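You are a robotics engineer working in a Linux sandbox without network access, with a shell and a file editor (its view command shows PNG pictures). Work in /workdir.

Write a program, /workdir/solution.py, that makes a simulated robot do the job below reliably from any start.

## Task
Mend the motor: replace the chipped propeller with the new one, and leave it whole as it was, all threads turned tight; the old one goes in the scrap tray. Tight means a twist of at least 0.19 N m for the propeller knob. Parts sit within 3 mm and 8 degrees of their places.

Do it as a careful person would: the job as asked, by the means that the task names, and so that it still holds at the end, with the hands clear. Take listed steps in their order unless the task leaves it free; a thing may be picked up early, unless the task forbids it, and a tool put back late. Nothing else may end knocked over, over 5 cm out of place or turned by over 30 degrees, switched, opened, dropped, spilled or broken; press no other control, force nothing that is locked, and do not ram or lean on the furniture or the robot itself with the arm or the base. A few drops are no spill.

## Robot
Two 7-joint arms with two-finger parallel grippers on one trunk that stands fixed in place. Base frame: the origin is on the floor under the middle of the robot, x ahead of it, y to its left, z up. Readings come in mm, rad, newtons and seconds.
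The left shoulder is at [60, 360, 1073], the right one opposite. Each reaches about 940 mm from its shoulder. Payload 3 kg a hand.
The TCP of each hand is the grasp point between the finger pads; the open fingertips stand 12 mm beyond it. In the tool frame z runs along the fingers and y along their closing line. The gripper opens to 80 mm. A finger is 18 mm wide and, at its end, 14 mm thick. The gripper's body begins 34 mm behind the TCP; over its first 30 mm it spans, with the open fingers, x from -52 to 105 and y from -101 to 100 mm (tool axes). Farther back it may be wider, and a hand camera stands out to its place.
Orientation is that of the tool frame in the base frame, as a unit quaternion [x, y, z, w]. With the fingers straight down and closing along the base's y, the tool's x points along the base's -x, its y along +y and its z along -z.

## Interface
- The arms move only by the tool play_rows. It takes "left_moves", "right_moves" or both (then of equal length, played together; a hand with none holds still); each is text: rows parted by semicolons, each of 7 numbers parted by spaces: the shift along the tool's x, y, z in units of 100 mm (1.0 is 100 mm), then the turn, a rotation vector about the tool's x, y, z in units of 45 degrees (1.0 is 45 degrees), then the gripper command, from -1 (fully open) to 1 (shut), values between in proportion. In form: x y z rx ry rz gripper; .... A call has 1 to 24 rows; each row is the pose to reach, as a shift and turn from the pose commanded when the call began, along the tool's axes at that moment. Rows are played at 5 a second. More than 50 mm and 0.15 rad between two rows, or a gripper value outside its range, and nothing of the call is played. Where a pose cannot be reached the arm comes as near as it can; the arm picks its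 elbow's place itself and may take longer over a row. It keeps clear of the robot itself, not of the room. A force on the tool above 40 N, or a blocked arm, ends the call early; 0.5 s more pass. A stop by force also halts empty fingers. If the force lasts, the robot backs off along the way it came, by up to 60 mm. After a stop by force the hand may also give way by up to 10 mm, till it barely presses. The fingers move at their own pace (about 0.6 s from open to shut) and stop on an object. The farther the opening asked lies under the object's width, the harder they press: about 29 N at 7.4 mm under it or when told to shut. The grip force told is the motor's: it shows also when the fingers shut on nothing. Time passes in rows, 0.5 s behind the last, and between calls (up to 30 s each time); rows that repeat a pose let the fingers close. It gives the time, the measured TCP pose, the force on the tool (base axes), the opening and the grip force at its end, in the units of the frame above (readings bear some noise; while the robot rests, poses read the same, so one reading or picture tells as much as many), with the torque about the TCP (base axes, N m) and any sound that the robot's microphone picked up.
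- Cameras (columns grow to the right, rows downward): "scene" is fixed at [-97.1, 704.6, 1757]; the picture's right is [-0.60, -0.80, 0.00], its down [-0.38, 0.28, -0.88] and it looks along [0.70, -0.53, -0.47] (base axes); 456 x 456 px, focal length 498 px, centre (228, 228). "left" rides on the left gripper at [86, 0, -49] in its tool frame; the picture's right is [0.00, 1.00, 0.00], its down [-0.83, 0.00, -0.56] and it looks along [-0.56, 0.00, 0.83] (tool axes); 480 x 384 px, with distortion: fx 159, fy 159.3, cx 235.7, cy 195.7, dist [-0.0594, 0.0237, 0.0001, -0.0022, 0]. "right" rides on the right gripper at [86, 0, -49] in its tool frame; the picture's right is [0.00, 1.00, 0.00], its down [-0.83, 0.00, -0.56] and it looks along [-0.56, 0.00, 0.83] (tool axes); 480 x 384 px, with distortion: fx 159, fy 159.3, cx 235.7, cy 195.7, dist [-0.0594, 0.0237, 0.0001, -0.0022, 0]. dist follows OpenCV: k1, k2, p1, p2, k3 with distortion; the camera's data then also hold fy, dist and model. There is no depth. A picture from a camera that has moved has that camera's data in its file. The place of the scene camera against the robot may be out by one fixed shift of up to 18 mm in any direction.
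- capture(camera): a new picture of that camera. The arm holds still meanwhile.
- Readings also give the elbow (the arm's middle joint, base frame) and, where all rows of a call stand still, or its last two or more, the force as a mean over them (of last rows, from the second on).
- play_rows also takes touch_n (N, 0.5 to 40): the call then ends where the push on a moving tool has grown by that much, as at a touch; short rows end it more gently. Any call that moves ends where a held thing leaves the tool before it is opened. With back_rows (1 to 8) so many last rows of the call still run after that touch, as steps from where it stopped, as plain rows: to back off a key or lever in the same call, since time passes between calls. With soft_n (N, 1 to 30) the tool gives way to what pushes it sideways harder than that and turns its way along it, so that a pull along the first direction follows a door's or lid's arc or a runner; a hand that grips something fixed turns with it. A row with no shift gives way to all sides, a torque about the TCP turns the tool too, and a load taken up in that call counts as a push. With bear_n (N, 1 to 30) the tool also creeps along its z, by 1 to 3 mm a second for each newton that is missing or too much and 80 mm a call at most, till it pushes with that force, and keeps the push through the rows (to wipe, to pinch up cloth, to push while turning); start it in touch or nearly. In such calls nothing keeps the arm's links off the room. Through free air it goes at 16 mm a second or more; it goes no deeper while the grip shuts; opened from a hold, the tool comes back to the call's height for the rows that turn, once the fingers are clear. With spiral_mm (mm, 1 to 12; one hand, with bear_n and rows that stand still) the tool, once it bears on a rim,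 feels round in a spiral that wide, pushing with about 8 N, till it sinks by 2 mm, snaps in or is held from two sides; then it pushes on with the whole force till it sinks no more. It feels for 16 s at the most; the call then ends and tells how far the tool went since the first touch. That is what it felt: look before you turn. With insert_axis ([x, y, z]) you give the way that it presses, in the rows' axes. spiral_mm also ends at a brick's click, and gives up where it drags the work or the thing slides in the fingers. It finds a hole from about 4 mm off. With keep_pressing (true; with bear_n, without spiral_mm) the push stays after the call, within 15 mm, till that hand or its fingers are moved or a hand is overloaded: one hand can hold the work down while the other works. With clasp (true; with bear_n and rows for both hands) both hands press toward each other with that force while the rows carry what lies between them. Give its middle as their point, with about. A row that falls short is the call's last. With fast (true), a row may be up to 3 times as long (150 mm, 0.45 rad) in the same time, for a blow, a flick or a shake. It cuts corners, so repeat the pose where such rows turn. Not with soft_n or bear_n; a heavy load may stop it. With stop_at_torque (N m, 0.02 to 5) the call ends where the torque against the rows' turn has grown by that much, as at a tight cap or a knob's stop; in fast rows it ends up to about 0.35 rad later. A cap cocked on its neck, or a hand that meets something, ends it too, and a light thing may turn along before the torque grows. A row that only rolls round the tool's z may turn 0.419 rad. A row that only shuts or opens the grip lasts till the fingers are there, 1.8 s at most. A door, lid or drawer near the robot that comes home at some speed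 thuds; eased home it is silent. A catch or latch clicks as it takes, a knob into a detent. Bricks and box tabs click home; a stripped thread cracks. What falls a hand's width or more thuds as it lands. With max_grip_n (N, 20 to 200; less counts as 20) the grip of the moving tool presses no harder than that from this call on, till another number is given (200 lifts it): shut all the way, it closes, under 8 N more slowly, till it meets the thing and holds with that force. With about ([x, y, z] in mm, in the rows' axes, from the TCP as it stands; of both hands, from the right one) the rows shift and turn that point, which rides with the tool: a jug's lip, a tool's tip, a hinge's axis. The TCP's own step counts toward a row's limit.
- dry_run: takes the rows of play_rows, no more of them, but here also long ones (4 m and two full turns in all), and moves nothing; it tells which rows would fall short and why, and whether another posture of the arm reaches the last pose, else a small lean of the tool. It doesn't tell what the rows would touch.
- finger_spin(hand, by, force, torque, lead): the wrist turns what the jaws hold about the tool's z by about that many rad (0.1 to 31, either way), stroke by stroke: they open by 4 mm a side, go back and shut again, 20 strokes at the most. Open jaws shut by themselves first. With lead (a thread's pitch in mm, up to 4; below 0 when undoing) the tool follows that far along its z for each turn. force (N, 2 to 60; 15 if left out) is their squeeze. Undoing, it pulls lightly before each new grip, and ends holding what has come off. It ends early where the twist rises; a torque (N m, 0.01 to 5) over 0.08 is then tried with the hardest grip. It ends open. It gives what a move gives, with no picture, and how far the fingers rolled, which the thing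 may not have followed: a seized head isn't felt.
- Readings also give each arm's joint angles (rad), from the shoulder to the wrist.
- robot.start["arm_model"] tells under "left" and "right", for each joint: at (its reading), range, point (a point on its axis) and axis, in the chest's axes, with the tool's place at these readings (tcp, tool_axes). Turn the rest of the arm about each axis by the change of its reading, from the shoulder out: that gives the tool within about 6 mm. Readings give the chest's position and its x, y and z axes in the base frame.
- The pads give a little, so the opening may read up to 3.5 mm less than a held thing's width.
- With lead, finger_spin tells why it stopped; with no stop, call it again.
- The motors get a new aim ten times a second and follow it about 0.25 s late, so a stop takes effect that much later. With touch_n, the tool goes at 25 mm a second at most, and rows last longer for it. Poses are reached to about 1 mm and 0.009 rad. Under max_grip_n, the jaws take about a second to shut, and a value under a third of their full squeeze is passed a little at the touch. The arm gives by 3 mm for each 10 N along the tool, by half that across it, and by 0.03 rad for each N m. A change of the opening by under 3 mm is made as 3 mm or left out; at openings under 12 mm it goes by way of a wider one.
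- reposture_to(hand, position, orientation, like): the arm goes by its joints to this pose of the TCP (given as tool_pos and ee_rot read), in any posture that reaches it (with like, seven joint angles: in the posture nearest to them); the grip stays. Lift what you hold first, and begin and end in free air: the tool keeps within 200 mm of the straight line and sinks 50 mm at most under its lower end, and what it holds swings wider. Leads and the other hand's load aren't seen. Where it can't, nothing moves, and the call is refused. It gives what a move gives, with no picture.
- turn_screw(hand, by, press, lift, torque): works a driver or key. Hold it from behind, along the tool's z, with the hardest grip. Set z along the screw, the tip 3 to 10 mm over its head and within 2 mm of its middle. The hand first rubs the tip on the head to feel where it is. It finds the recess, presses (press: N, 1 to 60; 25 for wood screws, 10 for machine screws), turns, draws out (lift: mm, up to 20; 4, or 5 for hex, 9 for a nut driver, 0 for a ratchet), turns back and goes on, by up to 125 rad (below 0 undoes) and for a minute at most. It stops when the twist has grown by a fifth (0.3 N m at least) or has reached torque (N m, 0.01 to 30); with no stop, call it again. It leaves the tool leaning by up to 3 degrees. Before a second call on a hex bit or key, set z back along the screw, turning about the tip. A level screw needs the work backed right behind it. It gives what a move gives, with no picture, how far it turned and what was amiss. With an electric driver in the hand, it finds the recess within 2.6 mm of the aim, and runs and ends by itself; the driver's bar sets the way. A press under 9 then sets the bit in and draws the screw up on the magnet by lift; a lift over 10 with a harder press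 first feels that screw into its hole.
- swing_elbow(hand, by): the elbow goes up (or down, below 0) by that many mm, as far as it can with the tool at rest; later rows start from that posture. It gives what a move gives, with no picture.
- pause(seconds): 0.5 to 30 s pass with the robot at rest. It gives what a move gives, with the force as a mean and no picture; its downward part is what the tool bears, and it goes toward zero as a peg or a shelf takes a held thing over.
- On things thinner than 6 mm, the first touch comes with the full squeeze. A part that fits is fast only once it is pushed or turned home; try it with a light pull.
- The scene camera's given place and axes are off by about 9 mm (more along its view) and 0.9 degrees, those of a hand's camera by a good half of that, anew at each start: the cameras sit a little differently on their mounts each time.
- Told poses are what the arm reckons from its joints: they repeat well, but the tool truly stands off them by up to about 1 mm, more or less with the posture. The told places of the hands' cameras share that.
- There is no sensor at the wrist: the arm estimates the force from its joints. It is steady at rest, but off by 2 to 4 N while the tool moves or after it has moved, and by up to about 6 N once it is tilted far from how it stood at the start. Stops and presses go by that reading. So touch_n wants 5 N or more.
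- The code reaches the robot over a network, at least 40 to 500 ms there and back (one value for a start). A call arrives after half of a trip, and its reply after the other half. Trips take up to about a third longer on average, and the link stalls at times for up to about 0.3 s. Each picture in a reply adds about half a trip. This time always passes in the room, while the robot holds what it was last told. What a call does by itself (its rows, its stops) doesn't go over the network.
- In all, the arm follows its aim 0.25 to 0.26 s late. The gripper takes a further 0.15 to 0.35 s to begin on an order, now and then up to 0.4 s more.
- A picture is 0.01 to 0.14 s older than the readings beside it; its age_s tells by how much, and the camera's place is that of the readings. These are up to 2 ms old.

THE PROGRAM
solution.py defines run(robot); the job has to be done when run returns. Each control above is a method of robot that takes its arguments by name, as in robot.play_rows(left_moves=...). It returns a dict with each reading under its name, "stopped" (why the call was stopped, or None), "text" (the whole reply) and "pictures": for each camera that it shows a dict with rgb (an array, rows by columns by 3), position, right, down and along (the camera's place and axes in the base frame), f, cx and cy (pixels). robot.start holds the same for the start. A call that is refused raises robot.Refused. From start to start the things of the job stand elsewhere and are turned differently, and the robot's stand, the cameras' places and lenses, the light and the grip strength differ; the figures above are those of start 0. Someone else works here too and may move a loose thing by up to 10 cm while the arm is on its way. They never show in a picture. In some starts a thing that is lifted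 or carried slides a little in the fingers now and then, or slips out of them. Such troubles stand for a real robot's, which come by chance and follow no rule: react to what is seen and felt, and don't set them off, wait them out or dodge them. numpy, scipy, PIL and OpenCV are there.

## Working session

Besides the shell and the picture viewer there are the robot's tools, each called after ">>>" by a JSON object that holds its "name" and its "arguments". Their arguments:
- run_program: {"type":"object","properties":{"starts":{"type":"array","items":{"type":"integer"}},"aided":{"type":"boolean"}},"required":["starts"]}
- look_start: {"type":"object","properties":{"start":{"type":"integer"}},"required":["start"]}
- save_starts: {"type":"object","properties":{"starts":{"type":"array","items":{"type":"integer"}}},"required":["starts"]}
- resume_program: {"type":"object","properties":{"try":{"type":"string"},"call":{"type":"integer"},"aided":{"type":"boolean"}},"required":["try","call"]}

Start 0 reads:
clock: 0.0
left_tool_pos: [570.4, 390.3, 1304.1]
left_ee_rot: [0.0, 1.0, 0.0, 0.0]
left_force: [0.0, 0.1, -0.1]
left_ft_torque: [0.01, 0.0, 0.02]
left_width: 79.9
left_grasp_force: 0.0
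left_joint angles: [-0.07, -0.108, 0.009, 1.593, 0.002, 1.656, -0.059]
left_elbow: [108.2, 363.0, 1396.0]
right_tool_pos: [515.1, -140.1, 1287.3]
right_ee_rot: [-0.002, 1.0, 0.002, 0.0]
right_force: [0.0, 0.0, 0.0]
right_ft_torque: [-0.01, 0.0, -0.01]
right_width: 79.9
right_grasp_force: 0.1
right_joint angles: [0.342, -0.145, 0.096, 1.677, 0.016, 1.607, 0.435]
right_elbow: [90.9, -340.9, 1397.9]
chest position: [-0.1, 0.1, 1072.9]
chest axes: [[1.0, 0.0, 0.0], [0.0, 1.0, 0.0], [0.0, 0.0, 1.0]]
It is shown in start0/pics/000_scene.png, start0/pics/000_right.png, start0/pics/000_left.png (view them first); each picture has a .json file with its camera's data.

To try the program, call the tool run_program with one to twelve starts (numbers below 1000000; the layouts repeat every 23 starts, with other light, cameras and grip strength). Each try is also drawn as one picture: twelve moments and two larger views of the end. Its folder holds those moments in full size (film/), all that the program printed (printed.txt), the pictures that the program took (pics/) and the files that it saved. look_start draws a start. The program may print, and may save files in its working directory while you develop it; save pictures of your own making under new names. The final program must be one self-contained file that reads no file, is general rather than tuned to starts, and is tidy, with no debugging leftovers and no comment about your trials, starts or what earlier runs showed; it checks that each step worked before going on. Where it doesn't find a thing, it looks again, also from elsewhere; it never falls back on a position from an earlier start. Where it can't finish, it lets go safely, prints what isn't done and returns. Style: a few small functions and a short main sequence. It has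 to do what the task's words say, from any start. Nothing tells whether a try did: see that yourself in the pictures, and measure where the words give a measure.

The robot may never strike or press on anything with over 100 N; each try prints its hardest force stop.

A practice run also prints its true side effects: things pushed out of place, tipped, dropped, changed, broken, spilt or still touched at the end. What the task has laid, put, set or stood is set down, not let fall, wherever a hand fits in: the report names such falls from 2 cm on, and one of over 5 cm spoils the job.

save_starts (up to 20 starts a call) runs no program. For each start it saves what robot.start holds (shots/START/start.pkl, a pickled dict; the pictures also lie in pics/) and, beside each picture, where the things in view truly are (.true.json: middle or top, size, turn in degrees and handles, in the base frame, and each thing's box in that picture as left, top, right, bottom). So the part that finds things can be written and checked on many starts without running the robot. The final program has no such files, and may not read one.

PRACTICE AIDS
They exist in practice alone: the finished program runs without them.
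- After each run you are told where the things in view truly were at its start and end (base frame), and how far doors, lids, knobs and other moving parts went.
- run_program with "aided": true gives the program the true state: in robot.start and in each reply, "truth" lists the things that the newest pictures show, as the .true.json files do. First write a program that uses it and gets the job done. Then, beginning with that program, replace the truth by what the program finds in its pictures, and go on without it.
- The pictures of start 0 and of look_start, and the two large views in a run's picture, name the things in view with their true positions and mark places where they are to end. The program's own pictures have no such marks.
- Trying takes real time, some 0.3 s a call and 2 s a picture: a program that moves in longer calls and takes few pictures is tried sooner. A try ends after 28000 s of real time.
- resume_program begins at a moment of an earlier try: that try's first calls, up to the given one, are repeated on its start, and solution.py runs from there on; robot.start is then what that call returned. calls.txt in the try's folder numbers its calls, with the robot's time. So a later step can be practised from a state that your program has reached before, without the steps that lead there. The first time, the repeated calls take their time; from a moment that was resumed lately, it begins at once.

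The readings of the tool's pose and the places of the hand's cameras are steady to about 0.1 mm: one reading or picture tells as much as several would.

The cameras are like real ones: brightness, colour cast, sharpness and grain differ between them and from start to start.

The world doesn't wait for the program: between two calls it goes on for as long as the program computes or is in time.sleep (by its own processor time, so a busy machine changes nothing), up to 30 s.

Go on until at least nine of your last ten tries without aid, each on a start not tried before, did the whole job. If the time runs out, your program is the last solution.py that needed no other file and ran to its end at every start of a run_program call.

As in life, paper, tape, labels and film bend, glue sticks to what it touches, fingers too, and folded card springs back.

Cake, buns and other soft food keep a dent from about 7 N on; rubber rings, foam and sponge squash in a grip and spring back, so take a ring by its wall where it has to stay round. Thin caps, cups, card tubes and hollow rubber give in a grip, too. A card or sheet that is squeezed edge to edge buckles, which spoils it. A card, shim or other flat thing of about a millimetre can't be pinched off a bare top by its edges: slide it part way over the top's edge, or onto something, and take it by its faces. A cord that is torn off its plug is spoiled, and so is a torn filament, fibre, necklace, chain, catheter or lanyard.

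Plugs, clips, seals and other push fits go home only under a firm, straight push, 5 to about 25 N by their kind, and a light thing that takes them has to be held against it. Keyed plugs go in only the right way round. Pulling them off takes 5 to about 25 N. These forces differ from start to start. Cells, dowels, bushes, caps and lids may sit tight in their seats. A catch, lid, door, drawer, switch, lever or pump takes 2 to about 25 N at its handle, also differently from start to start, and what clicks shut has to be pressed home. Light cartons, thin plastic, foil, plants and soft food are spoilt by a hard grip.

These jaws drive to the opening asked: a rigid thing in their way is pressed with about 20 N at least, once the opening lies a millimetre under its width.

```bash
cd /workdir; ls -laR . | head -50; cat start0/pics/*.json; nproc; free -g; python3 -c "import numpy, scipy, cv2, PIL; print(numpy.__version__, scipy.__version__, cv2.__version__, PIL.__version__)"; pip list 2>/dev/null
```

```text
.:
total 16
drwxr-xr-x  4 agent agent 4096 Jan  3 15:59 .
drwxr-xr-x 22 root  root  4096 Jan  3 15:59 ..
drwxr-xr-x  2 agent agent 4096 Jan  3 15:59 pics
drwxr-xr-x  3 agent agent 4096 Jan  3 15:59 start0

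./pics:
total 8
drwxr-xr-x 2 agent agent 4096 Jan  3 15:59 .
drwxr-xr-x 4 agent agent 4096 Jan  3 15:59 ..

./start0:
total 12
drwxr-xr-x 3 agent agent 4096 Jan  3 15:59 .
drwxr-xr-x 4 agent agent 4096 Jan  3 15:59 ..
drwxr-xr-x 2 agent agent 4096 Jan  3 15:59 pics

./start0/pics:
total 960
drwxr-xr-x 2 agent agent   4096 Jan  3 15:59 .
drwxr-xr-x 3 agent agent   4096 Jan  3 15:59 ..
-rw-r--r-- 1 agent agent    273 Jan  1  1970 000_left.json
-rw-r--r-- 1 agent agent 274001 Jan  1  1970 000_left.png
-rw-r--r-- 1 agent agent    273 Jan  1  1970 000_right.json
-rw-r--r-- 1 agent agent 303137 Jan  1  1970 000_right.png
-rw-r--r-- 1 agent agent    195 Jan  1  1970 000_scene.json
-rw-r--r-- 1 agent agent 379393 Jan  1  1970 000_scene.png
{"position": [485.5, 390.4, 1352.1], "right": [0.0001, 1.0, -0.0017], "down": [0.8264, 0.0009, 0.5631], "along": [0.5631, -0.0014, -0.8264], "f": 159.0, "cx": 235.7, "cy": 195.7, "fy": 159.3, "dist": [-0.0594, 0.0237, 0.0001, -0.0022, 0], "model": "radial", "age_s": 0.013}{"position": [429.4, -140.4, 1335.8], "right": [-0.0026, 1.0, 0.0022], "down": [0.8264, 0.0009, 0.5632], "along": [0.5632, 0.0033, -0.8264], "f": 159.0, "cx": 235.7, "cy": 195.7, "fy": 159.3, "dist": [-0.0594, 0.0237, 0.0001, -0.0022, 0], "model": "radial", "age_s": 0.026}{"position": [-97.1, 704.6, 1757.0], "right": [-0.5998, -0.8001, 0.0], "down": [-0.3785, 0.2837, -0.881], "along": [0.7049, -0.5285, -0.473], "f": 497.8, "cx": 228.0, "cy": 228.0, "age_s": 0.021}2
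               total        used        free      shared  buff/cache   available
Mem:               3           0           3           0           0           3
Swap:              0           0           0
2.3.5 1.16.1 4.12.0 12.3.0
```

View /workdir/start0/pics/000_scene.png

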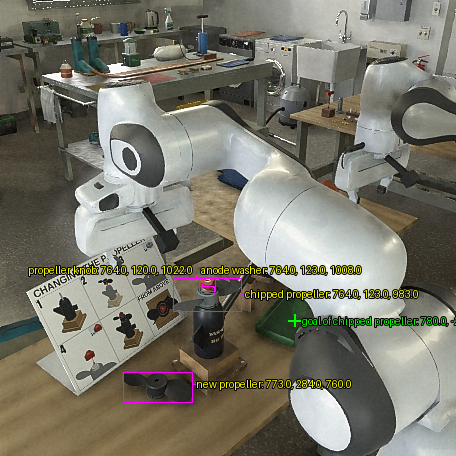

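View /workdir/start0/pics/000_right.png

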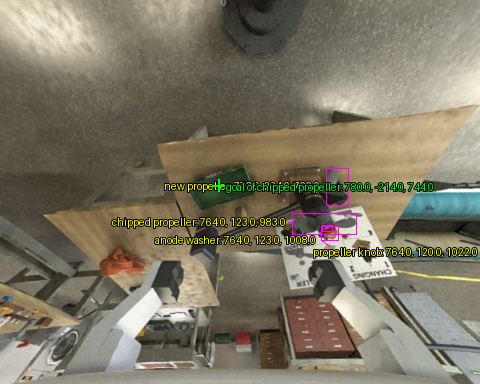

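View /workdir/start0/pics/000_left.png

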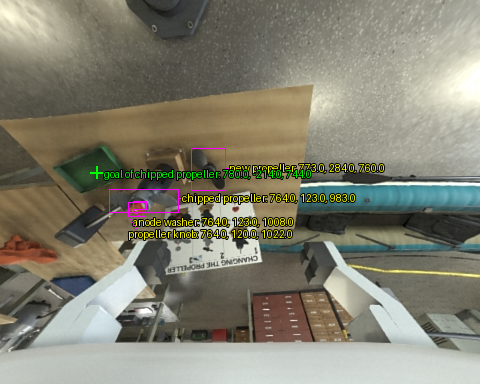

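>>> {"name": "save_starts", "arguments": {"starts": [0,1,2,3,4,5,6,7,8,9,10,11]}}

```text
shots/0: start.pkl, pics/000_scene.true.json, pics/000_right.true.json, pics/000_left.true.json
shots/1: start.pkl, pics/000_scene.true.json, pics/000_right.true.json, pics/000_left.true.json
shots/2: start.pkl, pics/000_scene.true.json, pics/000_right.true.json, pics/000_left.true.json
shots/3: start.pkl, pics/000_scene.true.json, pics/000_right.true.json, pics/000_left.true.json
shots/4: start.pkl, pics/000_scene.true.json, pics/000_right.true.json, pics/000_left.true.json
shots/5: start.pkl, pics/000_scene.true.json, pics/000_right.true.json, pics/000_left.true.json
shots/6: start.pkl, pics/000_scene.true.json, pics/000_right.true.json, pics/000_left.true.json
shots/7: start.pkl, pics/000_scene.true.json, pics/000_right.true.json, pics/000_left.true.json
shots/8: start.pkl, pics/000_scene.true.json, pics/000_right.true.json, pics/000_left.true.json
shots/9: start.pkl, pics/000_scene.true.json, pics/000_right.true.json, pics/000_left.true.json
shots/10: start.pkl, pics/000_scene.true.json, pics/000_right.true.json, pics/000_left.true.json
shots/11: start.pkl, pics/000_scene.true.json, pics/000_right.true.json, pics/000_left.true.json
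```

>>> {"name": "save_starts", "arguments": {"starts": [12,13,14,15,16,17,18,19,20,21,22]}}

```text
shots/12: start.pkl, pics/000_scene.true.json, pics/000_right.true.json, pics/000_left.true.json
shots/13: start.pkl, pics/000_scene.true.json, pics/000_right.true.json, pics/000_left.true.json
shots/14: start.pkl, pics/000_scene.true.json, pics/000_right.true.json, pics/000_left.true.json
shots/15: start.pkl, pics/000_scene.true.json, pics/000_right.true.json, pics/000_left.true.json
shots/16: start.pkl, pics/000_scene.true.json, pics/000_right.true.json, pics/000_left.true.json
shots/17: start.pkl, pics/000_scene.true.json, pics/000_right.true.json, pics/000_left.true.json
shots/18: start.pkl, pics/000_scene.true.json, pics/000_right.true.json, pics/000_left.true.json
shots/19: start.pkl, pics/000_scene.true.json, pics/000_right.true.json, pics/000_left.true.json
shots/20: start.pkl, pics/000_scene.true.json, pics/000_right.true.json, pics/000_left.true.json
shots/21: start.pkl, pics/000_scene.true.json, pics/000_right.true.json, pics/000_left.true.json
shots/22: start.pkl, pics/000_scene.true.json, pics/000_right.true.json, pics/000_left.true.json
```

```bash
cd /workdir; ls shots/0/pics; cat shots/0/pics/*.true.json; python3 -c "
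import pickle
s=pickle.load(open('shots/0/start.pkl','rb'))
for k,v in s.items():
    if k=='pictures':
        for c,p in v.items(): print(c,{kk:(vv if kk!='rgb' else vv.shape) for kk,vv in p.items()})
    else: print(k,v)
"
```

```text
000_left.json
000_left.png
000_left.true.json
000_right.json
000_right.png
000_right.true.json
000_scene.json
000_scene.png
000_scene.true.json
{"time_s": 0.0, "things": [{"name": "new propeller", "centre": [773.0, 284.0, 760.0], "size": [200.0, 65.0, 40.0], "yaw": 38.0, "tilt": 0, "foot_top_z": [740.0, 780.0], "box": [191, 148, 225, 190]}, {"name": "anode washer", "centre": [764.0, 123.0, 1008.0], "size": [31.0, 31.0, 10.0], "yaw": -83.0, "tilt": 0, "foot_top_z": [1003.0, 1013.0], "box": [133, 201, 146, 209]}, {"name": "propeller knob", "centre": [764.0, 120.0, 1022.0], "size": [36.0, 39.0, 16.0], "yaw": -83.0, "tilt": 0, "foot_top_z": [1014.0, 1030.0], "box": [128, 202, 145, 216]}, {"name": "chipped propeller", "centre": [764.0, 123.0, 983.0], "size": [200.0, 65.0, 40.0], "yaw": -83.0, "tilt": 0, "foot_top_z": [963.0, 1003.0], "box": [109, 189, 178, 212]}, {"name": "scrap tray", "top": [780.0, -214.0, 744.0], "size": [254.0, 134.0], "yaw": -69.0}]}{"time_s": 0.0, "things": [{"name": "new propeller", "centre": [773.0, 284.0, 760.0], "size": [200.0, 65.0, 40.0], "yaw": 38.0, "tilt": 0, "foot_top_z": [740.0, 780.0], "box": [326, 168, 348, 205]}, {"name": "anode washer", "centre": [764.0, 123.0, 1008.0], "size": [31.0, 31.0, 10.0], "yaw": -83.0, "tilt": 0, "foot_top_z": [1003.0, 1013.0], "box": [322, 225, 332, 231]}, {"name": "propeller knob", "centre": [764.0, 120.0, 1022.0], "size": [36.0, 39.0, 16.0], "yaw": -83.0, "tilt": 0, "foot_top_z": [1014.0, 1030.0], "box": [321, 226, 338, 240]}, {"name": "chipped propeller", "centre": [764.0, 123.0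, 983.0], "size": [200.0, 65.0, 40.0], "yaw": -83.0, "tilt": 0, "foot_top_z": [963.0, 1003.0], "box": [292, 213, 356, 234]}, {"name": "scrap tray", "top": [780.0, -214.0, 744.0], "size": [254.0, 134.0], "yaw": -69.0}]}{"time_s": 0.0, "things": [{"name": "new propeller", "centre": [773.0, 284.0, 760.0], "size": [200.0, 65.0, 40.0], "yaw": 38.0, "tilt": 0, "foot_top_z": [740.0, 780.0], "box": [123, 372, 192, 402]}, {"name": "anode washer", "centre": [764.0, 123.0, 1008.0], "size": [31.0, 31.0, 10.0], "yaw": -83.0, "tilt": 0, "foot_top_z": [1003.0, 1013.0], "box": [201, 286, 214, 293]}, {"name": "propeller knob", "centre": [764.0, 120.0, 1022.0], "size": [36.0, 39.0, 16.0], "yaw": -83.0, "tilt": 0, "foot_top_z": [1014.0, 1030.0], "box": [199, 277, 215, 291]}, {"name": "chipped propeller", "centre": [764.0, 123.0, 983.0], "size": [200.0, 65.0, 40.0], "yaw": -83.0, "tilt": 0, "foot_top_z": [963.0, 1003.0], "box": [173, 278, 241, 311]}, {"name": "scrap tray", "top": [780.0, -214.0, 744.0], "size": [254.0, 134.0], "yaw": -69.0}]}stopped None
text clock: 0.0
left_tool_pos: [570.4, 390.3, 1304.1]
left_ee_rot: [0.0, 1.0, 0.0, 0.0]
left_force: [0.0, 0.1, -0.1]
left_ft_torque: [0.01, 0.0, 0.02]
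left_width: 79.9
left_grasp_force: 0.0
left_joint angles: [-0.07, -0.108, 0.009, 1.593, 0.002, 1.656, -0.059]
left_elbow: [108.2, 363.0, 1396.0]
right_tool_pos: [515.1, -140.1, 1287.3]
right_ee_rot: [-0.002, 1.0, 0.002, 0.0]
right_force: [0.0, 0.0, 0.0]
right_ft_torque: [-0.01, 0.0, -0.01]
right_width: 79.9
right_grasp_force: 0.1
right_joint angles: [0.342, -0.145, 0.096, 1.677, 0.016, 1.607, 0.435]
right_elbow: [90.9, -340.9, 1397.9]
chest position: [-0.1, 0.1, 1072.9]
chest axes: [[1.0, 0.0, 0.0], [0.0, 1.0, 0.0], [0.0, 0.0, 1.0]]
clock 0.0
left_tool_pos [570.4, 390.3, 1304.1]
left_ee_rot [0.0, 1.0, 0.0, 0.0]
left_force [0.0, 0.1, -0.1]
left_ft_torque [0.01, 0.0, 0.02]
left_width 79.9
left_grasp_force 0.0
left_joint angles [-0.07, -0.108, 0.009, 1.593, 0.002, 1.656, -0.059]
left_elbow [108.2, 363.0, 1396.0]
right_tool_pos [515.1, -140.1, 1287.3]
right_ee_rot [-0.002, 1.0, 0.002, 0.0]
right_force [0.0, 0.0, 0.0]
right_ft_torque [-0.01, 0.0, -0.01]
right_width 79.9
right_grasp_force 0.1
right_joint angles [0.342, -0.145, 0.096, 1.677, 0.016, 1.607, 0.435]
right_elbow [90.9, -340.9, 1397.9]
chest position [-0.1, 0.1, 1072.9]
chest axes [[1.0, 0.0, 0.0], [0.0, 1.0, 0.0], [0.0, 0.0, 1.0]]
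scene {'position': array([ -97.1,  704.6, 1757. ]), 'right': array([-0.5998, -0.8001,  0.    ]), 'down': array([-0.3785,  0.2837, -0.881 ]), 'along': array([ 0.7049, -0.5285, -0.473 ]), 'f': 497.8, 'cx': 228.0, 'cy': 228.0, 'age_s': 0.021, 'rgb': (456, 456, 3)}
right {'position': array([ 429.4, -140.4, 1335.8]), 'right': array([-0.0026,  1.    ,  0.0022]), 'down': array([0.8264, 0.0009, 0.5632]), 'along': array([ 0.5632,  0.0033, -0.8264]), 'f': 159.0, 'cx': 235.7, 'cy': 195.7, 'fy': 159.3, 'dist': array([-0.0594,  0.0237,  0.0001, -0.0022,  0.    ]), 'model': 'radial', 'age_s': 0.026, 'rgb': (384, 480, 3)}
left {'position': array([ 485.5,  390.4, 1352.1]), 'right': array([ 1.0e-04,  1.0e+00, -1.7e-03]), 'down': array([0.8264, 0.0009, 0.5631]), 'along': array([ 0.5631, -0.0014, -0.8264]), 'f': 159.0, 'cx': 235.7, 'cy': 195.7, 'fy': 159.3, 'dist': array([-0.0594,  0.0237,  0.0001, -0.0022,  0.    ]), 'model': 'radial', 'age_s': 0.013, 'rgb': (384, 480, 3)}
arm_model {'left': {'at': [-0.06964, -0.10856, 0.00925, 1.59366, 0.00157, 1.65684, -0.05969], 'range': [[-2.86234, 2.86234], [-1.72788, 1.72788], [-2.86234, 2.86234], [0.10472, 3.03687], [-2.86234, 2.86234], [-0.57596, 3.12414], [-3.64774, 2.07694]], 'point': [[60.0, 360.0, 0.0], [60.0, 360.0, 0.0], [25.9, 357.6, 314.1], [107.7, 362.6, 323.1], [482.6, 385.1, 438.2], [482.6, 385.1, 438.2], [570.4, 390.4, 331.1]], 'axis': [[0.0, 0.0, -1.0], [-0.0695, 0.9976, 0.0], [0.108, 0.0075, -0.9941], [-0.0604, 0.9982, 0.001], [-0.9945, -0.0601, -0.0856], [-0.0603, 0.9982, -0.0007], [0.0002, 0.0007, 1.0]], 'slides': [False, False, False, False, False, False, False], 'tcp': [570.4, 390.3, 231.1], 'tool_axes': [[-1.0, -0.0006, 0.0002], [-0.0006, 1.0, -0.0007], [-0.0002, -0.0007, -1.0]]}, 'right': {'at': [0.34296, -0.14434, 0.09529, 1.67709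, 0.01641, 1.6071, 0.43459], 'range': [[-2.86234, 2.86234], [-1.72788, 1.72788], [-2.86234, 2.86234], [0.10472, 3.03687], [-2.86234, 2.86234], [-0.57596, 3.12414], [-3.64774, 2.07694]], 'point': [[60.0, -360.0, 0.0], [60.0, -360.0, 0.0], [17.2, -375.3, 312.7], [91.1, -340.6, 324.5], [435.4, -178.2, 421.3], [435.4, -178.2, 421.3], [515.0, -140.5, 314.4]], 'axis': [[0.0, 0.0, 1.0], [-0.3363, 0.9418, 0.0], [-0.1355, -0.0484, 0.9896], [-0.4234, 0.9058, -0.0137], [0.9051, 0.4236, 0.0374], [-0.424, 0.9056, 0.0028], [-0.0002, 0.0029, -1.0]], 'slides': [False, False, False, False, False, False, False], 'tcp': [515.0, -140.2, 214.4], 'tool_axes': [[-1.0, -0.0033, 0.0002], [-0.0033, 1.0, 0.0029], [-0.0002, 0.0029, -1.0]]}}
```

```bash
cd /workdir; cat > summ.py <<'E'
import json,pickle,numpy as np
for s in range(23):
    st=pickle.load(open(f'shots/{s}/start.pkl','rb'))
    th={}
    vis={}
    for c in ['scene','left','right']:
        for t in json.load(open(f'shots/{s}/pics/000_{c}.true.json'))['things']:
            th[t['name']]=t; vis.setdefault(t['name'],[]).append(c[0])
    print(s,'L',st['left_tool_pos'],'R',st['right_tool_pos'],'chest',st['chest position'], 'scene',st['pictures']['scene']['position'])
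    for n,t in th.items():
        print('   ',n,t.get('centre',t.get('top')),t['size'],t['yaw'],t.get('tilt'),t.get('foot_top_z'),''.join(vis[n]))
E
python3 summ.py
```

```text
0 L [570.4, 390.3, 1304.1] R [515.1, -140.1, 1287.3] chest [-0.1, 0.1, 1072.9] scene [ -97.1  704.6 1757. ]
    new propeller [773.0, 284.0, 760.0] [200.0, 65.0, 40.0] 38.0 0 [740.0, 780.0] slr
    anode washer [764.0, 123.0, 1008.0] [31.0, 31.0, 10.0] -83.0 0 [1003.0, 1013.0] slr
    propeller knob [764.0, 120.0, 1022.0] [36.0, 39.0, 16.0] -83.0 0 [1014.0, 1030.0] slr
    chipped propeller [764.0, 123.0, 983.0] [200.0, 65.0, 40.0] -83.0 0 [963.0, 1003.0] slr
    scrap tray [780.0, -214.0, 744.0] [254.0, 134.0] -69.0 None None slr
1 L [497.0, 327.2, 1208.4] R [538.8, -190.0, 1261.0] chest [0.1, -0.2, 1072.9] scene [1869.5 1788.  1972.6]
    new propeller [659.0, 391.0, 760.0] [200.0, 65.0, 40.0] -100.0 0 [740.0, 780.0] slr
    anode washer [728.0, 70.0, 1008.0] [31.0, 31.0, 10.0] -83.0 0 [1003.0, 1013.0] slr
    propeller knob [729.0, 67.0, 1022.0] [36.0, 39.0, 16.0] -83.0 0 [1014.0, 1030.0] slr
    chipped propeller [728.0, 70.0, 983.0] [200.0, 65.0, 40.0] -83.0 0 [963.0, 1003.0] slr
    scrap tray [709.0, -187.0, 744.0] [254.0, 134.0] -80.0 None None slr
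2 L [544.8, 106.9, 1316.0] R [487.3, -220.2, 1315.2] chest [-0.1, 0.0, 1072.9] scene [-272.7 -118.6 1519. ]
    new propeller [621.0, 119.0, 760.0] [200.0, 65.0, 40.0] 169.0 0 [740.0, 780.0] slr
    propeller knob [714.0, -61.0, 1022.0] [36.0, 39.0, 16.0] -88.0 0 [1014.0, 1030.0] slr
    chipped propeller [714.0, -58.0, 983.0] [200.0, 65.0, 40.0] -88.0 0 [963.0, 1003.0] slr
    scrap tray [711.0, -329.0, 744.0] [254.0, 134.0] -68.0 None None slr
3 L [601.2, 191.3, 1248.0] R [575.8, -260.1, 1310.9] chest [0.0, -0.2, 1073.1] scene [-593.8   52.2 2130.6]
    new propeller [592.0, 180.0, 760.0] [200.0, 65.0, 40.0] 110.0 0 [740.0, 780.0] slr
    anode washer [679.0, -63.0, 1008.0] [31.0, 31.0, 10.0] -97.0 0 [1003.0, 1013.0] slr
    propeller knob [679.0, -65.0, 1022.0] [36.0, 39.0, 16.0] -97.0 0 [1014.0, 1030.0] slr
    chipped propeller [679.0, -63.0, 983.0] [200.0, 65.0, 40.0] -97.0 0 [963.0, 1003.0] slr
    scrap tray [623.0, -357.0, 744.0] [254.0, 134.0] -113.0 None None slr
4 L [579.0, 285.3, 1221.6] R [544.5, -214.9, 1287.8] chest [0.0, 0.0, 1073.2] scene [ -55.7   15.2 1505.8]
    new propeller [690.0, 300.0, 760.0] [200.0, 65.0, 40.0] -157.0 0 [740.0, 780.0] slr
    anode washer [720.0, 86.0, 1008.0] [31.0, 31.0, 10.0] -87.0 0 [1003.0, 1013.0] slr
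    propeller knob [720.0, 83.0, 1022.0] [36.0, 39.0, 16.0] -87.0 0 [1014.0, 1030.0] slr
    chipped propeller [720.0, 86.0, 983.0] [200.0, 65.0, 40.0] -87.0 0 [963.0, 1003.0] slr
    scrap tray [622.0, -166.0, 744.0] [254.0, 134.0] -80.0 None None slr
5 L [479.8, 71.9, 1247.2] R [467.2, -374.8, 1266.3] chest [0.1, 0.1, 1073.0] scene [ -51.6  -27.7 1520.5]
    new propeller [742.0, 87.0, 760.0] [200.0, 65.0, 40.0] 58.0 0 [740.0, 780.0] slr
    anode washer [693.0, -112.0, 1008.0] [31.0, 31.0, 10.0] -91.0 0 [1003.0, 1013.0] slr
    propeller knob [693.0, -115.0, 1022.0] [36.0, 39.0, 16.0] -91.0 0 [1014.0, 1030.0] slr
    chipped propeller [693.0, -112.0, 983.0] [200.0, 65.0, 40.0] -91.0 0 [963.0, 1003.0] slr
    scrap tray [657.0, -434.0, 744.0] [254.0, 134.0] -107.0 None None slr
6 L [513.3, 238.7, 1265.0] R [544.1, -239.0, 1288.5] chest [0.0, 0.2, 1073.0] scene [-130.9   88.8 1665.3]
    new propeller [607.0, 139.0, 760.0] [200.0, 65.0, 40.0] 175.0 0 [740.0, 780.0] slr
    anode washer [693.0, -18.0, 1008.0] [31.0, 31.0, 10.0] -87.0 0 [1003.0, 1013.0] slr
    propeller knob [693.0, -21.0, 1022.0] [36.0, 39.0, 16.0] -87.0 0 [1014.0, 1030.0] slr
    chipped propeller [693.0, -18.0, 983.0] [200.0, 65.0, 40.0] -87.0 0 [963.0, 1003.0] slr
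    scrap tray [642.0, -247.0, 744.0] [254.0, 134.0] -94.0 None None slr
7 L [531.2, 245.6, 1254.0] R [539.6, -220.6, 1265.9] chest [0.1, 0.1, 1073.0] scene [ 181.4 1311.6 2018.4]
    new propeller [666.0, 226.0, 760.0] [200.0, 65.0, 40.0] 11.0 0 [740.0, 780.0] slr
    anode washer [733.0, 50.0, 1008.0] [31.0, 31.0, 10.0] -91.0 0 [1003.0, 1013.0] slr
    propeller knob [733.0, 47.0, 1022.0] [36.0, 39.0, 16.0] -91.0 0 [1014.0, 1030.0] slr
    chipped propeller [733.0, 50.0, 983.0] [200.0, 65.0, 40.0] -91.0 0 [963.0, 1003.0] slr
    scrap tray [671.0, -254.0, 744.0] [254.0, 134.0] -118.0 None None slr
8 L [600.3, 341.3, 1287.2] R [527.2, -133.0, 1236.0] chest [-0.0, -0.2, 1073.0] scene [ 152.7  717.2 1497.7]
    new propeller [536.0, 385.0, 760.0] [200.0, 65.0, 40.0] 134.0 0 [740.0, 780.0] slr
    anode washer [676.0, 90.0, 1008.0] [31.0, 31.0, 10.0] -84.0 0 [1003.0, 1013.0] slr
    propeller knob [677.0, 87.0, 1022.0] [36.0, 39.0, 16.0] -84.0 0 [1014.0, 1030.0] slr
    chipped propeller [676.0, 90.0, 983.0] [200.0, 65.0, 40.0] -84.0 0 [963.0, 1003.0] slr
    scrap tray [629.0, -203.0, 744.0] [254.0, 134.0] -95.0 None None slr
9 L [574.7, 268.6, 1230.1] R [609.7, -238.5, 1270.5] chest [0.0, -0.1, 1072.9] scene [2093.9 1657.  2146.7]
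    new propeller [636.0, 269.0, 760.0] [200.0, 65.0, 40.0] -6.0 0 [740.0, 780.0] slr
    anode washer [690.0, 90.0, 1008.0] [31.0, 31.0, 10.0] -83.0 0 [1003.0, 1013.0] slr
    propeller knob [690.0, 87.0, 1022.0] [36.0, 39.0, 16.0] -83.0 0 [1014.0, 1030.0] slr
    chipped propeller [690.0, 90.0, 983.0] [200.0, 65.0, 40.0] -83.0 0 [963.0, 1003.0] slr
    scrap tray [696.0, -148.0, 744.0] [254.0, 134.0] -96.0 None None slr
10 L [537.7, 220.2, 1300.2] R [597.2, -258.6, 1277.2] chest [-0.0, -0.0, 1072.9] scene [-660.  2070.1 1933.8]
    new propeller [775.0, 189.0, 760.0] [200.0, 65.0, 40.0] 106.0 0 [740.0, 780.0] slr
    anode washer [738.0, -29.0, 1008.0] [31.0, 31.0, 10.0] -88.0 0 [1003.0, 1013.0] slr
    propeller knob [739.0, -32.0, 1022.0] [36.0, 39.0, 16.0] -88.0 0 [1014.0, 1030.0] slr
    chipped propeller [738.0, -29.0, 983.0] [200.0, 65.0, 40.0] -88.0 0 [963.0, 1003.0] slr
    scrap tray [666.0, -278.0, 744.0] [254.0, 134.0] -113.0 None None slr
11 L [493.7, 204.9, 1232.0] R [465.0, -135.9, 1251.8] chest [-0.1, 0.2, 1072.9] scene [3487.6 1188.4 2064.5]
    new propeller [711.0, 277.0, 760.0] [200.0, 65.0, 40.0] -170.0 0 [740.0, 780.0] slr
    anode washer [715.0, 7.0, 1008.0] [31.0, 31.0, 10.0] -94.0 0 [1003.0, 1013.0] slr
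    propeller knob [715.0, 4.0, 1022.0] [36.0, 39.0, 16.0] -94.0 0 [1014.0, 1030.0] slr
    chipped propeller [715.0, 7.0, 983.0] [200.0, 65.0, 40.0] -94.0 0 [963.0, 1003.0] slr
    scrap tray [614.0, -206.0, 744.0] [254.0, 134.0] -96.0 None None slr
12 L [514.3, 324.4, 1297.9] R [534.0, -94.9, 1293.7] chest [-0.1, 0.1, 1073.2] scene [-789.5 1355.5 2042.7]
    new propeller [632.0, 438.0, 760.0] [200.0, 65.0, 40.0] -126.0 0 [740.0, 780.0] slr
    anode washer [709.0, 100.0, 1008.0] [31.0, 31.0, 10.0] -85.0 0 [1003.0, 1013.0] slr
    propeller knob [710.0, 97.0, 1022.0] [36.0, 39.0, 16.0] -85.0 0 [1014.0, 1030.0] slr
    chipped propeller [709.0, 100.0, 983.0] [200.0, 65.0, 40.0] -85.0 0 [963.0, 1003.0] slr
    scrap tray [714.0, -204.0, 744.0] [254.0, 134.0] -97.0 None None slr
13 L [410.3, 350.3, 1302.8] R [557.9, -49.8, 1236.0] chest [0.1, -0.0, 1073.0] scene [-244.8 1787.8 2196.3]
    new propeller [694.0, 454.0, 760.0] [200.0, 65.0, 40.0] -25.0 0 [740.0, 780.0] slr
    anode washer [699.0, 127.0, 1008.0] [31.0, 31.0, 10.0] -84.0 0 [1003.0, 1013.0] slr
    propeller knob [700.0, 124.0, 1022.0] [36.0, 39.0, 16.0] -84.0 0 [1014.0, 1030.0] slr
    chipped propeller [699.0, 127.0, 983.0] [200.0, 65.0, 40.0] -84.0 0 [963.0, 1003.0] slr
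    scrap tray [610.0, -101.0, 744.0] [254.0, 134.0] -96.0 None None slr
14 L [497.2, 158.0, 1212.3] R [479.6, -364.0, 1272.3] chest [0.0, -0.0, 1073.0] scene [2147.6 1011.4 2012.7]
    new propeller [598.0, 13.0, 760.0] [200.0, 65.0, 40.0] 86.0 0 [740.0, 780.0] slr
    anode washer [732.0, -83.0, 1008.0] [31.0, 31.0, 10.0] -93.0 0 [1003.0, 1013.0] slr
    propeller knob [732.0, -86.0, 1022.0] [36.0, 39.0, 16.0] -93.0 0 [1014.0, 1030.0] slr
    chipped propeller [732.0, -83.0, 983.0] [200.0, 65.0, 40.0] -93.0 0 [963.0, 1003.0] slr
    scrap tray [637.0, -355.0, 744.0] [254.0, 134.0] -100.0 None None slr
15 L [489.5, 327.6, 1241.1] R [559.5, -96.3, 1268.1] chest [-0.1, -0.0, 1073.0] scene [-241.7 -115.1 1825.7]
    new propeller [712.0, 445.0, 760.0] [200.0, 65.0, 40.0] 73.0 0 [740.0, 780.0] slr
    anode washer [781.0, 153.0, 1008.0] [31.0, 31.0, 10.0] -85.0 0 [1003.0, 1013.0] slr
    propeller knob [782.0, 150.0, 1022.0] [36.0, 39.0, 16.0] -85.0 0 [1014.0, 1030.0] slr
    chipped propeller [781.0, 153.0, 983.0] [200.0, 65.0, 40.0] -85.0 0 [963.0, 1003.0] slr
    scrap tray [761.0, -142.0, 744.0] [254.0, 134.0] -56.0 None None slr
16 L [585.4, 205.1, 1236.1] R [597.5, -311.1, 1261.6] chest [-0.1, 0.0, 1072.8] scene [1660.1 1230.1 1578.8]
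    new propeller [626.0, 174.0, 760.0] [200.0, 65.0, 40.0] -171.0 0 [740.0, 780.0] slr
    anode washer [682.0, -58.0, 1008.0] [31.0, 31.0, 10.0] -85.0 0 [1003.0, 1013.0] slr
    propeller knob [683.0, -61.0, 1022.0] [36.0, 39.0, 16.0] -85.0 0 [1014.0, 1030.0] slr
    chipped propeller [682.0, -58.0, 983.0] [200.0, 65.0, 40.0] -85.0 0 [963.0, 1003.0] slr
    scrap tray [699.0, -302.0, 744.0] [254.0, 134.0] -116.0 None None slr
17 L [488.9, 235.8, 1281.7] R [480.6, -191.8, 1242.6] chest [0.0, 0.1, 1073.0] scene [-1530.7  1418.8  1725.3]
    new propeller [574.0, 216.0, 760.0] [200.0, 65.0, 40.0] -116.0 0 [740.0, 780.0] slr
    anode washer [700.0, 114.0, 1008.0] [31.0, 31.0, 10.0] -87.0 0 [1003.0, 1013.0] slr
    propeller knob [700.0, 111.0, 1022.0] [36.0, 39.0, 16.0] -87.0 0 [1014.0, 1030.0] slr
    chipped propeller [700.0, 114.0, 983.0] [200.0, 65.0, 40.0] -87.0 0 [963.0, 1003.0] slr
    scrap tray [617.0, -192.0, 744.0] [254.0, 134.0] -105.0 None None slr
18 L [538.3, 277.8, 1307.5] R [632.7, -192.2, 1234.6] chest [0.1, 0.1, 1073.1] scene [-235.6 1584.6 2177.5]
    new propeller [703.0, 209.0, 760.0] [200.0, 65.0, 40.0] 6.0 0 [740.0, 780.0] slr
    anode washer [747.0, 37.0, 1008.0] [31.0, 31.0, 10.0] -94.0 0 [1003.0, 1013.0] slr
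    propeller knob [747.0, 34.0, 1022.0] [36.0, 39.0, 16.0] -94.0 0 [1014.0, 1030.0] slr
    chipped propeller [747.0, 37.0, 983.0] [200.0, 65.0, 40.0] -94.0 0 [963.0, 1003.0] slr
    scrap tray [619.0, -234.0, 744.0] [254.0, 134.0] -101.0 None None slr
19 L [594.4, 138.5, 1260.3] R [474.0, -405.5, 1274.3] chest [-0.2, -0.1, 1072.8] scene [2540.2  830.1 2149.2]
    new propeller [772.0, 29.0, 760.0] [200.0, 65.0, 40.0] 115.0 0 [740.0, 780.0] slr
    anode washer [749.0, -175.0, 1008.0] [31.0, 31.0, 10.0] -95.0 0 [1003.0, 1013.0] slr
    propeller knob [749.0, -178.0, 1022.0] [36.0, 39.0, 16.0] -95.0 0 [1014.0, 1030.0] slr
    chipped propeller [749.0, -175.0, 983.0] [200.0, 65.0, 40.0] -95.0 0 [963.0, 1003.0] slr
    scrap tray [721.0, -428.0, 744.0] [254.0, 134.0] -127.0 None None slr
20 L [558.6, 131.0, 1313.7] R [488.0, -233.5, 1316.3] chest [0.0, -0.1, 1073.1] scene [ 294.   432.  1488.7]
    new propeller [786.0, 149.0, 760.0] [200.0, 65.0, 40.0] -128.0 0 [740.0, 780.0] slr
    anode washer [751.0, -53.0, 1008.0] [31.0, 31.0, 10.0] -95.0 0 [1003.0, 1013.0] slr
    propeller knob [751.0, -56.0, 1022.0] [36.0, 39.0, 16.0] -95.0 0 [1014.0, 1030.0] slr
    chipped propeller [751.0, -53.0, 983.0] [200.0, 65.0, 40.0] -95.0 0 [963.0, 1003.0] slr
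    scrap tray [668.0, -293.0, 744.0] [254.0, 134.0] -77.0 None None slr
21 L [593.5, 195.2, 1220.0] R [604.4, -288.1, 1270.0] chest [-0.1, -0.2, 1073.1] scene [2955.  1786.5 1780.5]
    new propeller [726.0, 137.0, 760.0] [200.0, 65.0, 40.0] 24.0 0 [740.0, 780.0] slr
    anode washer [713.0, -52.0, 1008.0] [31.0, 31.0, 10.0] -93.0 0 [1003.0, 1013.0] slr
    propeller knob [713.0, -55.0, 1022.0] [36.0, 39.0, 16.0] -93.0 0 [1014.0, 1030.0] slr
    chipped propeller [713.0, -52.0, 983.0] [200.0, 65.0, 40.0] -93.0 0 [963.0, 1003.0] slr
    scrap tray [579.0, -276.0, 744.0] [254.0, 134.0] -90.0 None None slr
22 L [526.8, 316.5, 1299.7] R [564.0, -139.0, 1312.1] chest [-0.1, 0.0, 1073.1] scene [ 129.2 1431.7 1866.9]
    new propeller [747.0, 359.0, 760.0] [200.0, 65.0, 40.0] 4.0 0 [740.0, 780.0] slr
    anode washer [786.0, 150.0, 1008.0] [31.0, 31.0, 10.0] -83.0 0 [1003.0, 1013.0] slr
    propeller knob [787.0, 147.0, 1022.0] [36.0, 39.0, 16.0] -83.0 0 [1014.0, 1030.0] slr
    chipped propeller [786.0, 150.0, 983.0] [200.0, 65.0, 40.0] -83.0 0 [963.0, 1003.0] slr
    scrap tray [777.0, -122.0, 744.0] [254.0, 134.0] -70.0 None None slr
```

```bash
cd /workdir; mkdir -p v; python3 -c "
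import pickle,numpy as np,cv2
for c in ['scene','left','right']:
  for g in range(2):
    ims=[]
    for s in range(g*12,g*12+12):
        if s<23:
            im=pickle.load(open(f'shots/{s}/start.pkl','rb'))['pictures'][c]['rgb'].copy()
            cv2.putText(im,str(s),(5,25),0,0.8,(255,255,0),2)
        else: im=im*0
        ims.append(im)
    M=np.vstack([np.hstack(ims[i*4:i*4+4]) for i in range(3)])
    cv2.imwrite(f'v/{c}{g}.png',M[...,::-1])
"
```

```text
(no output)
```

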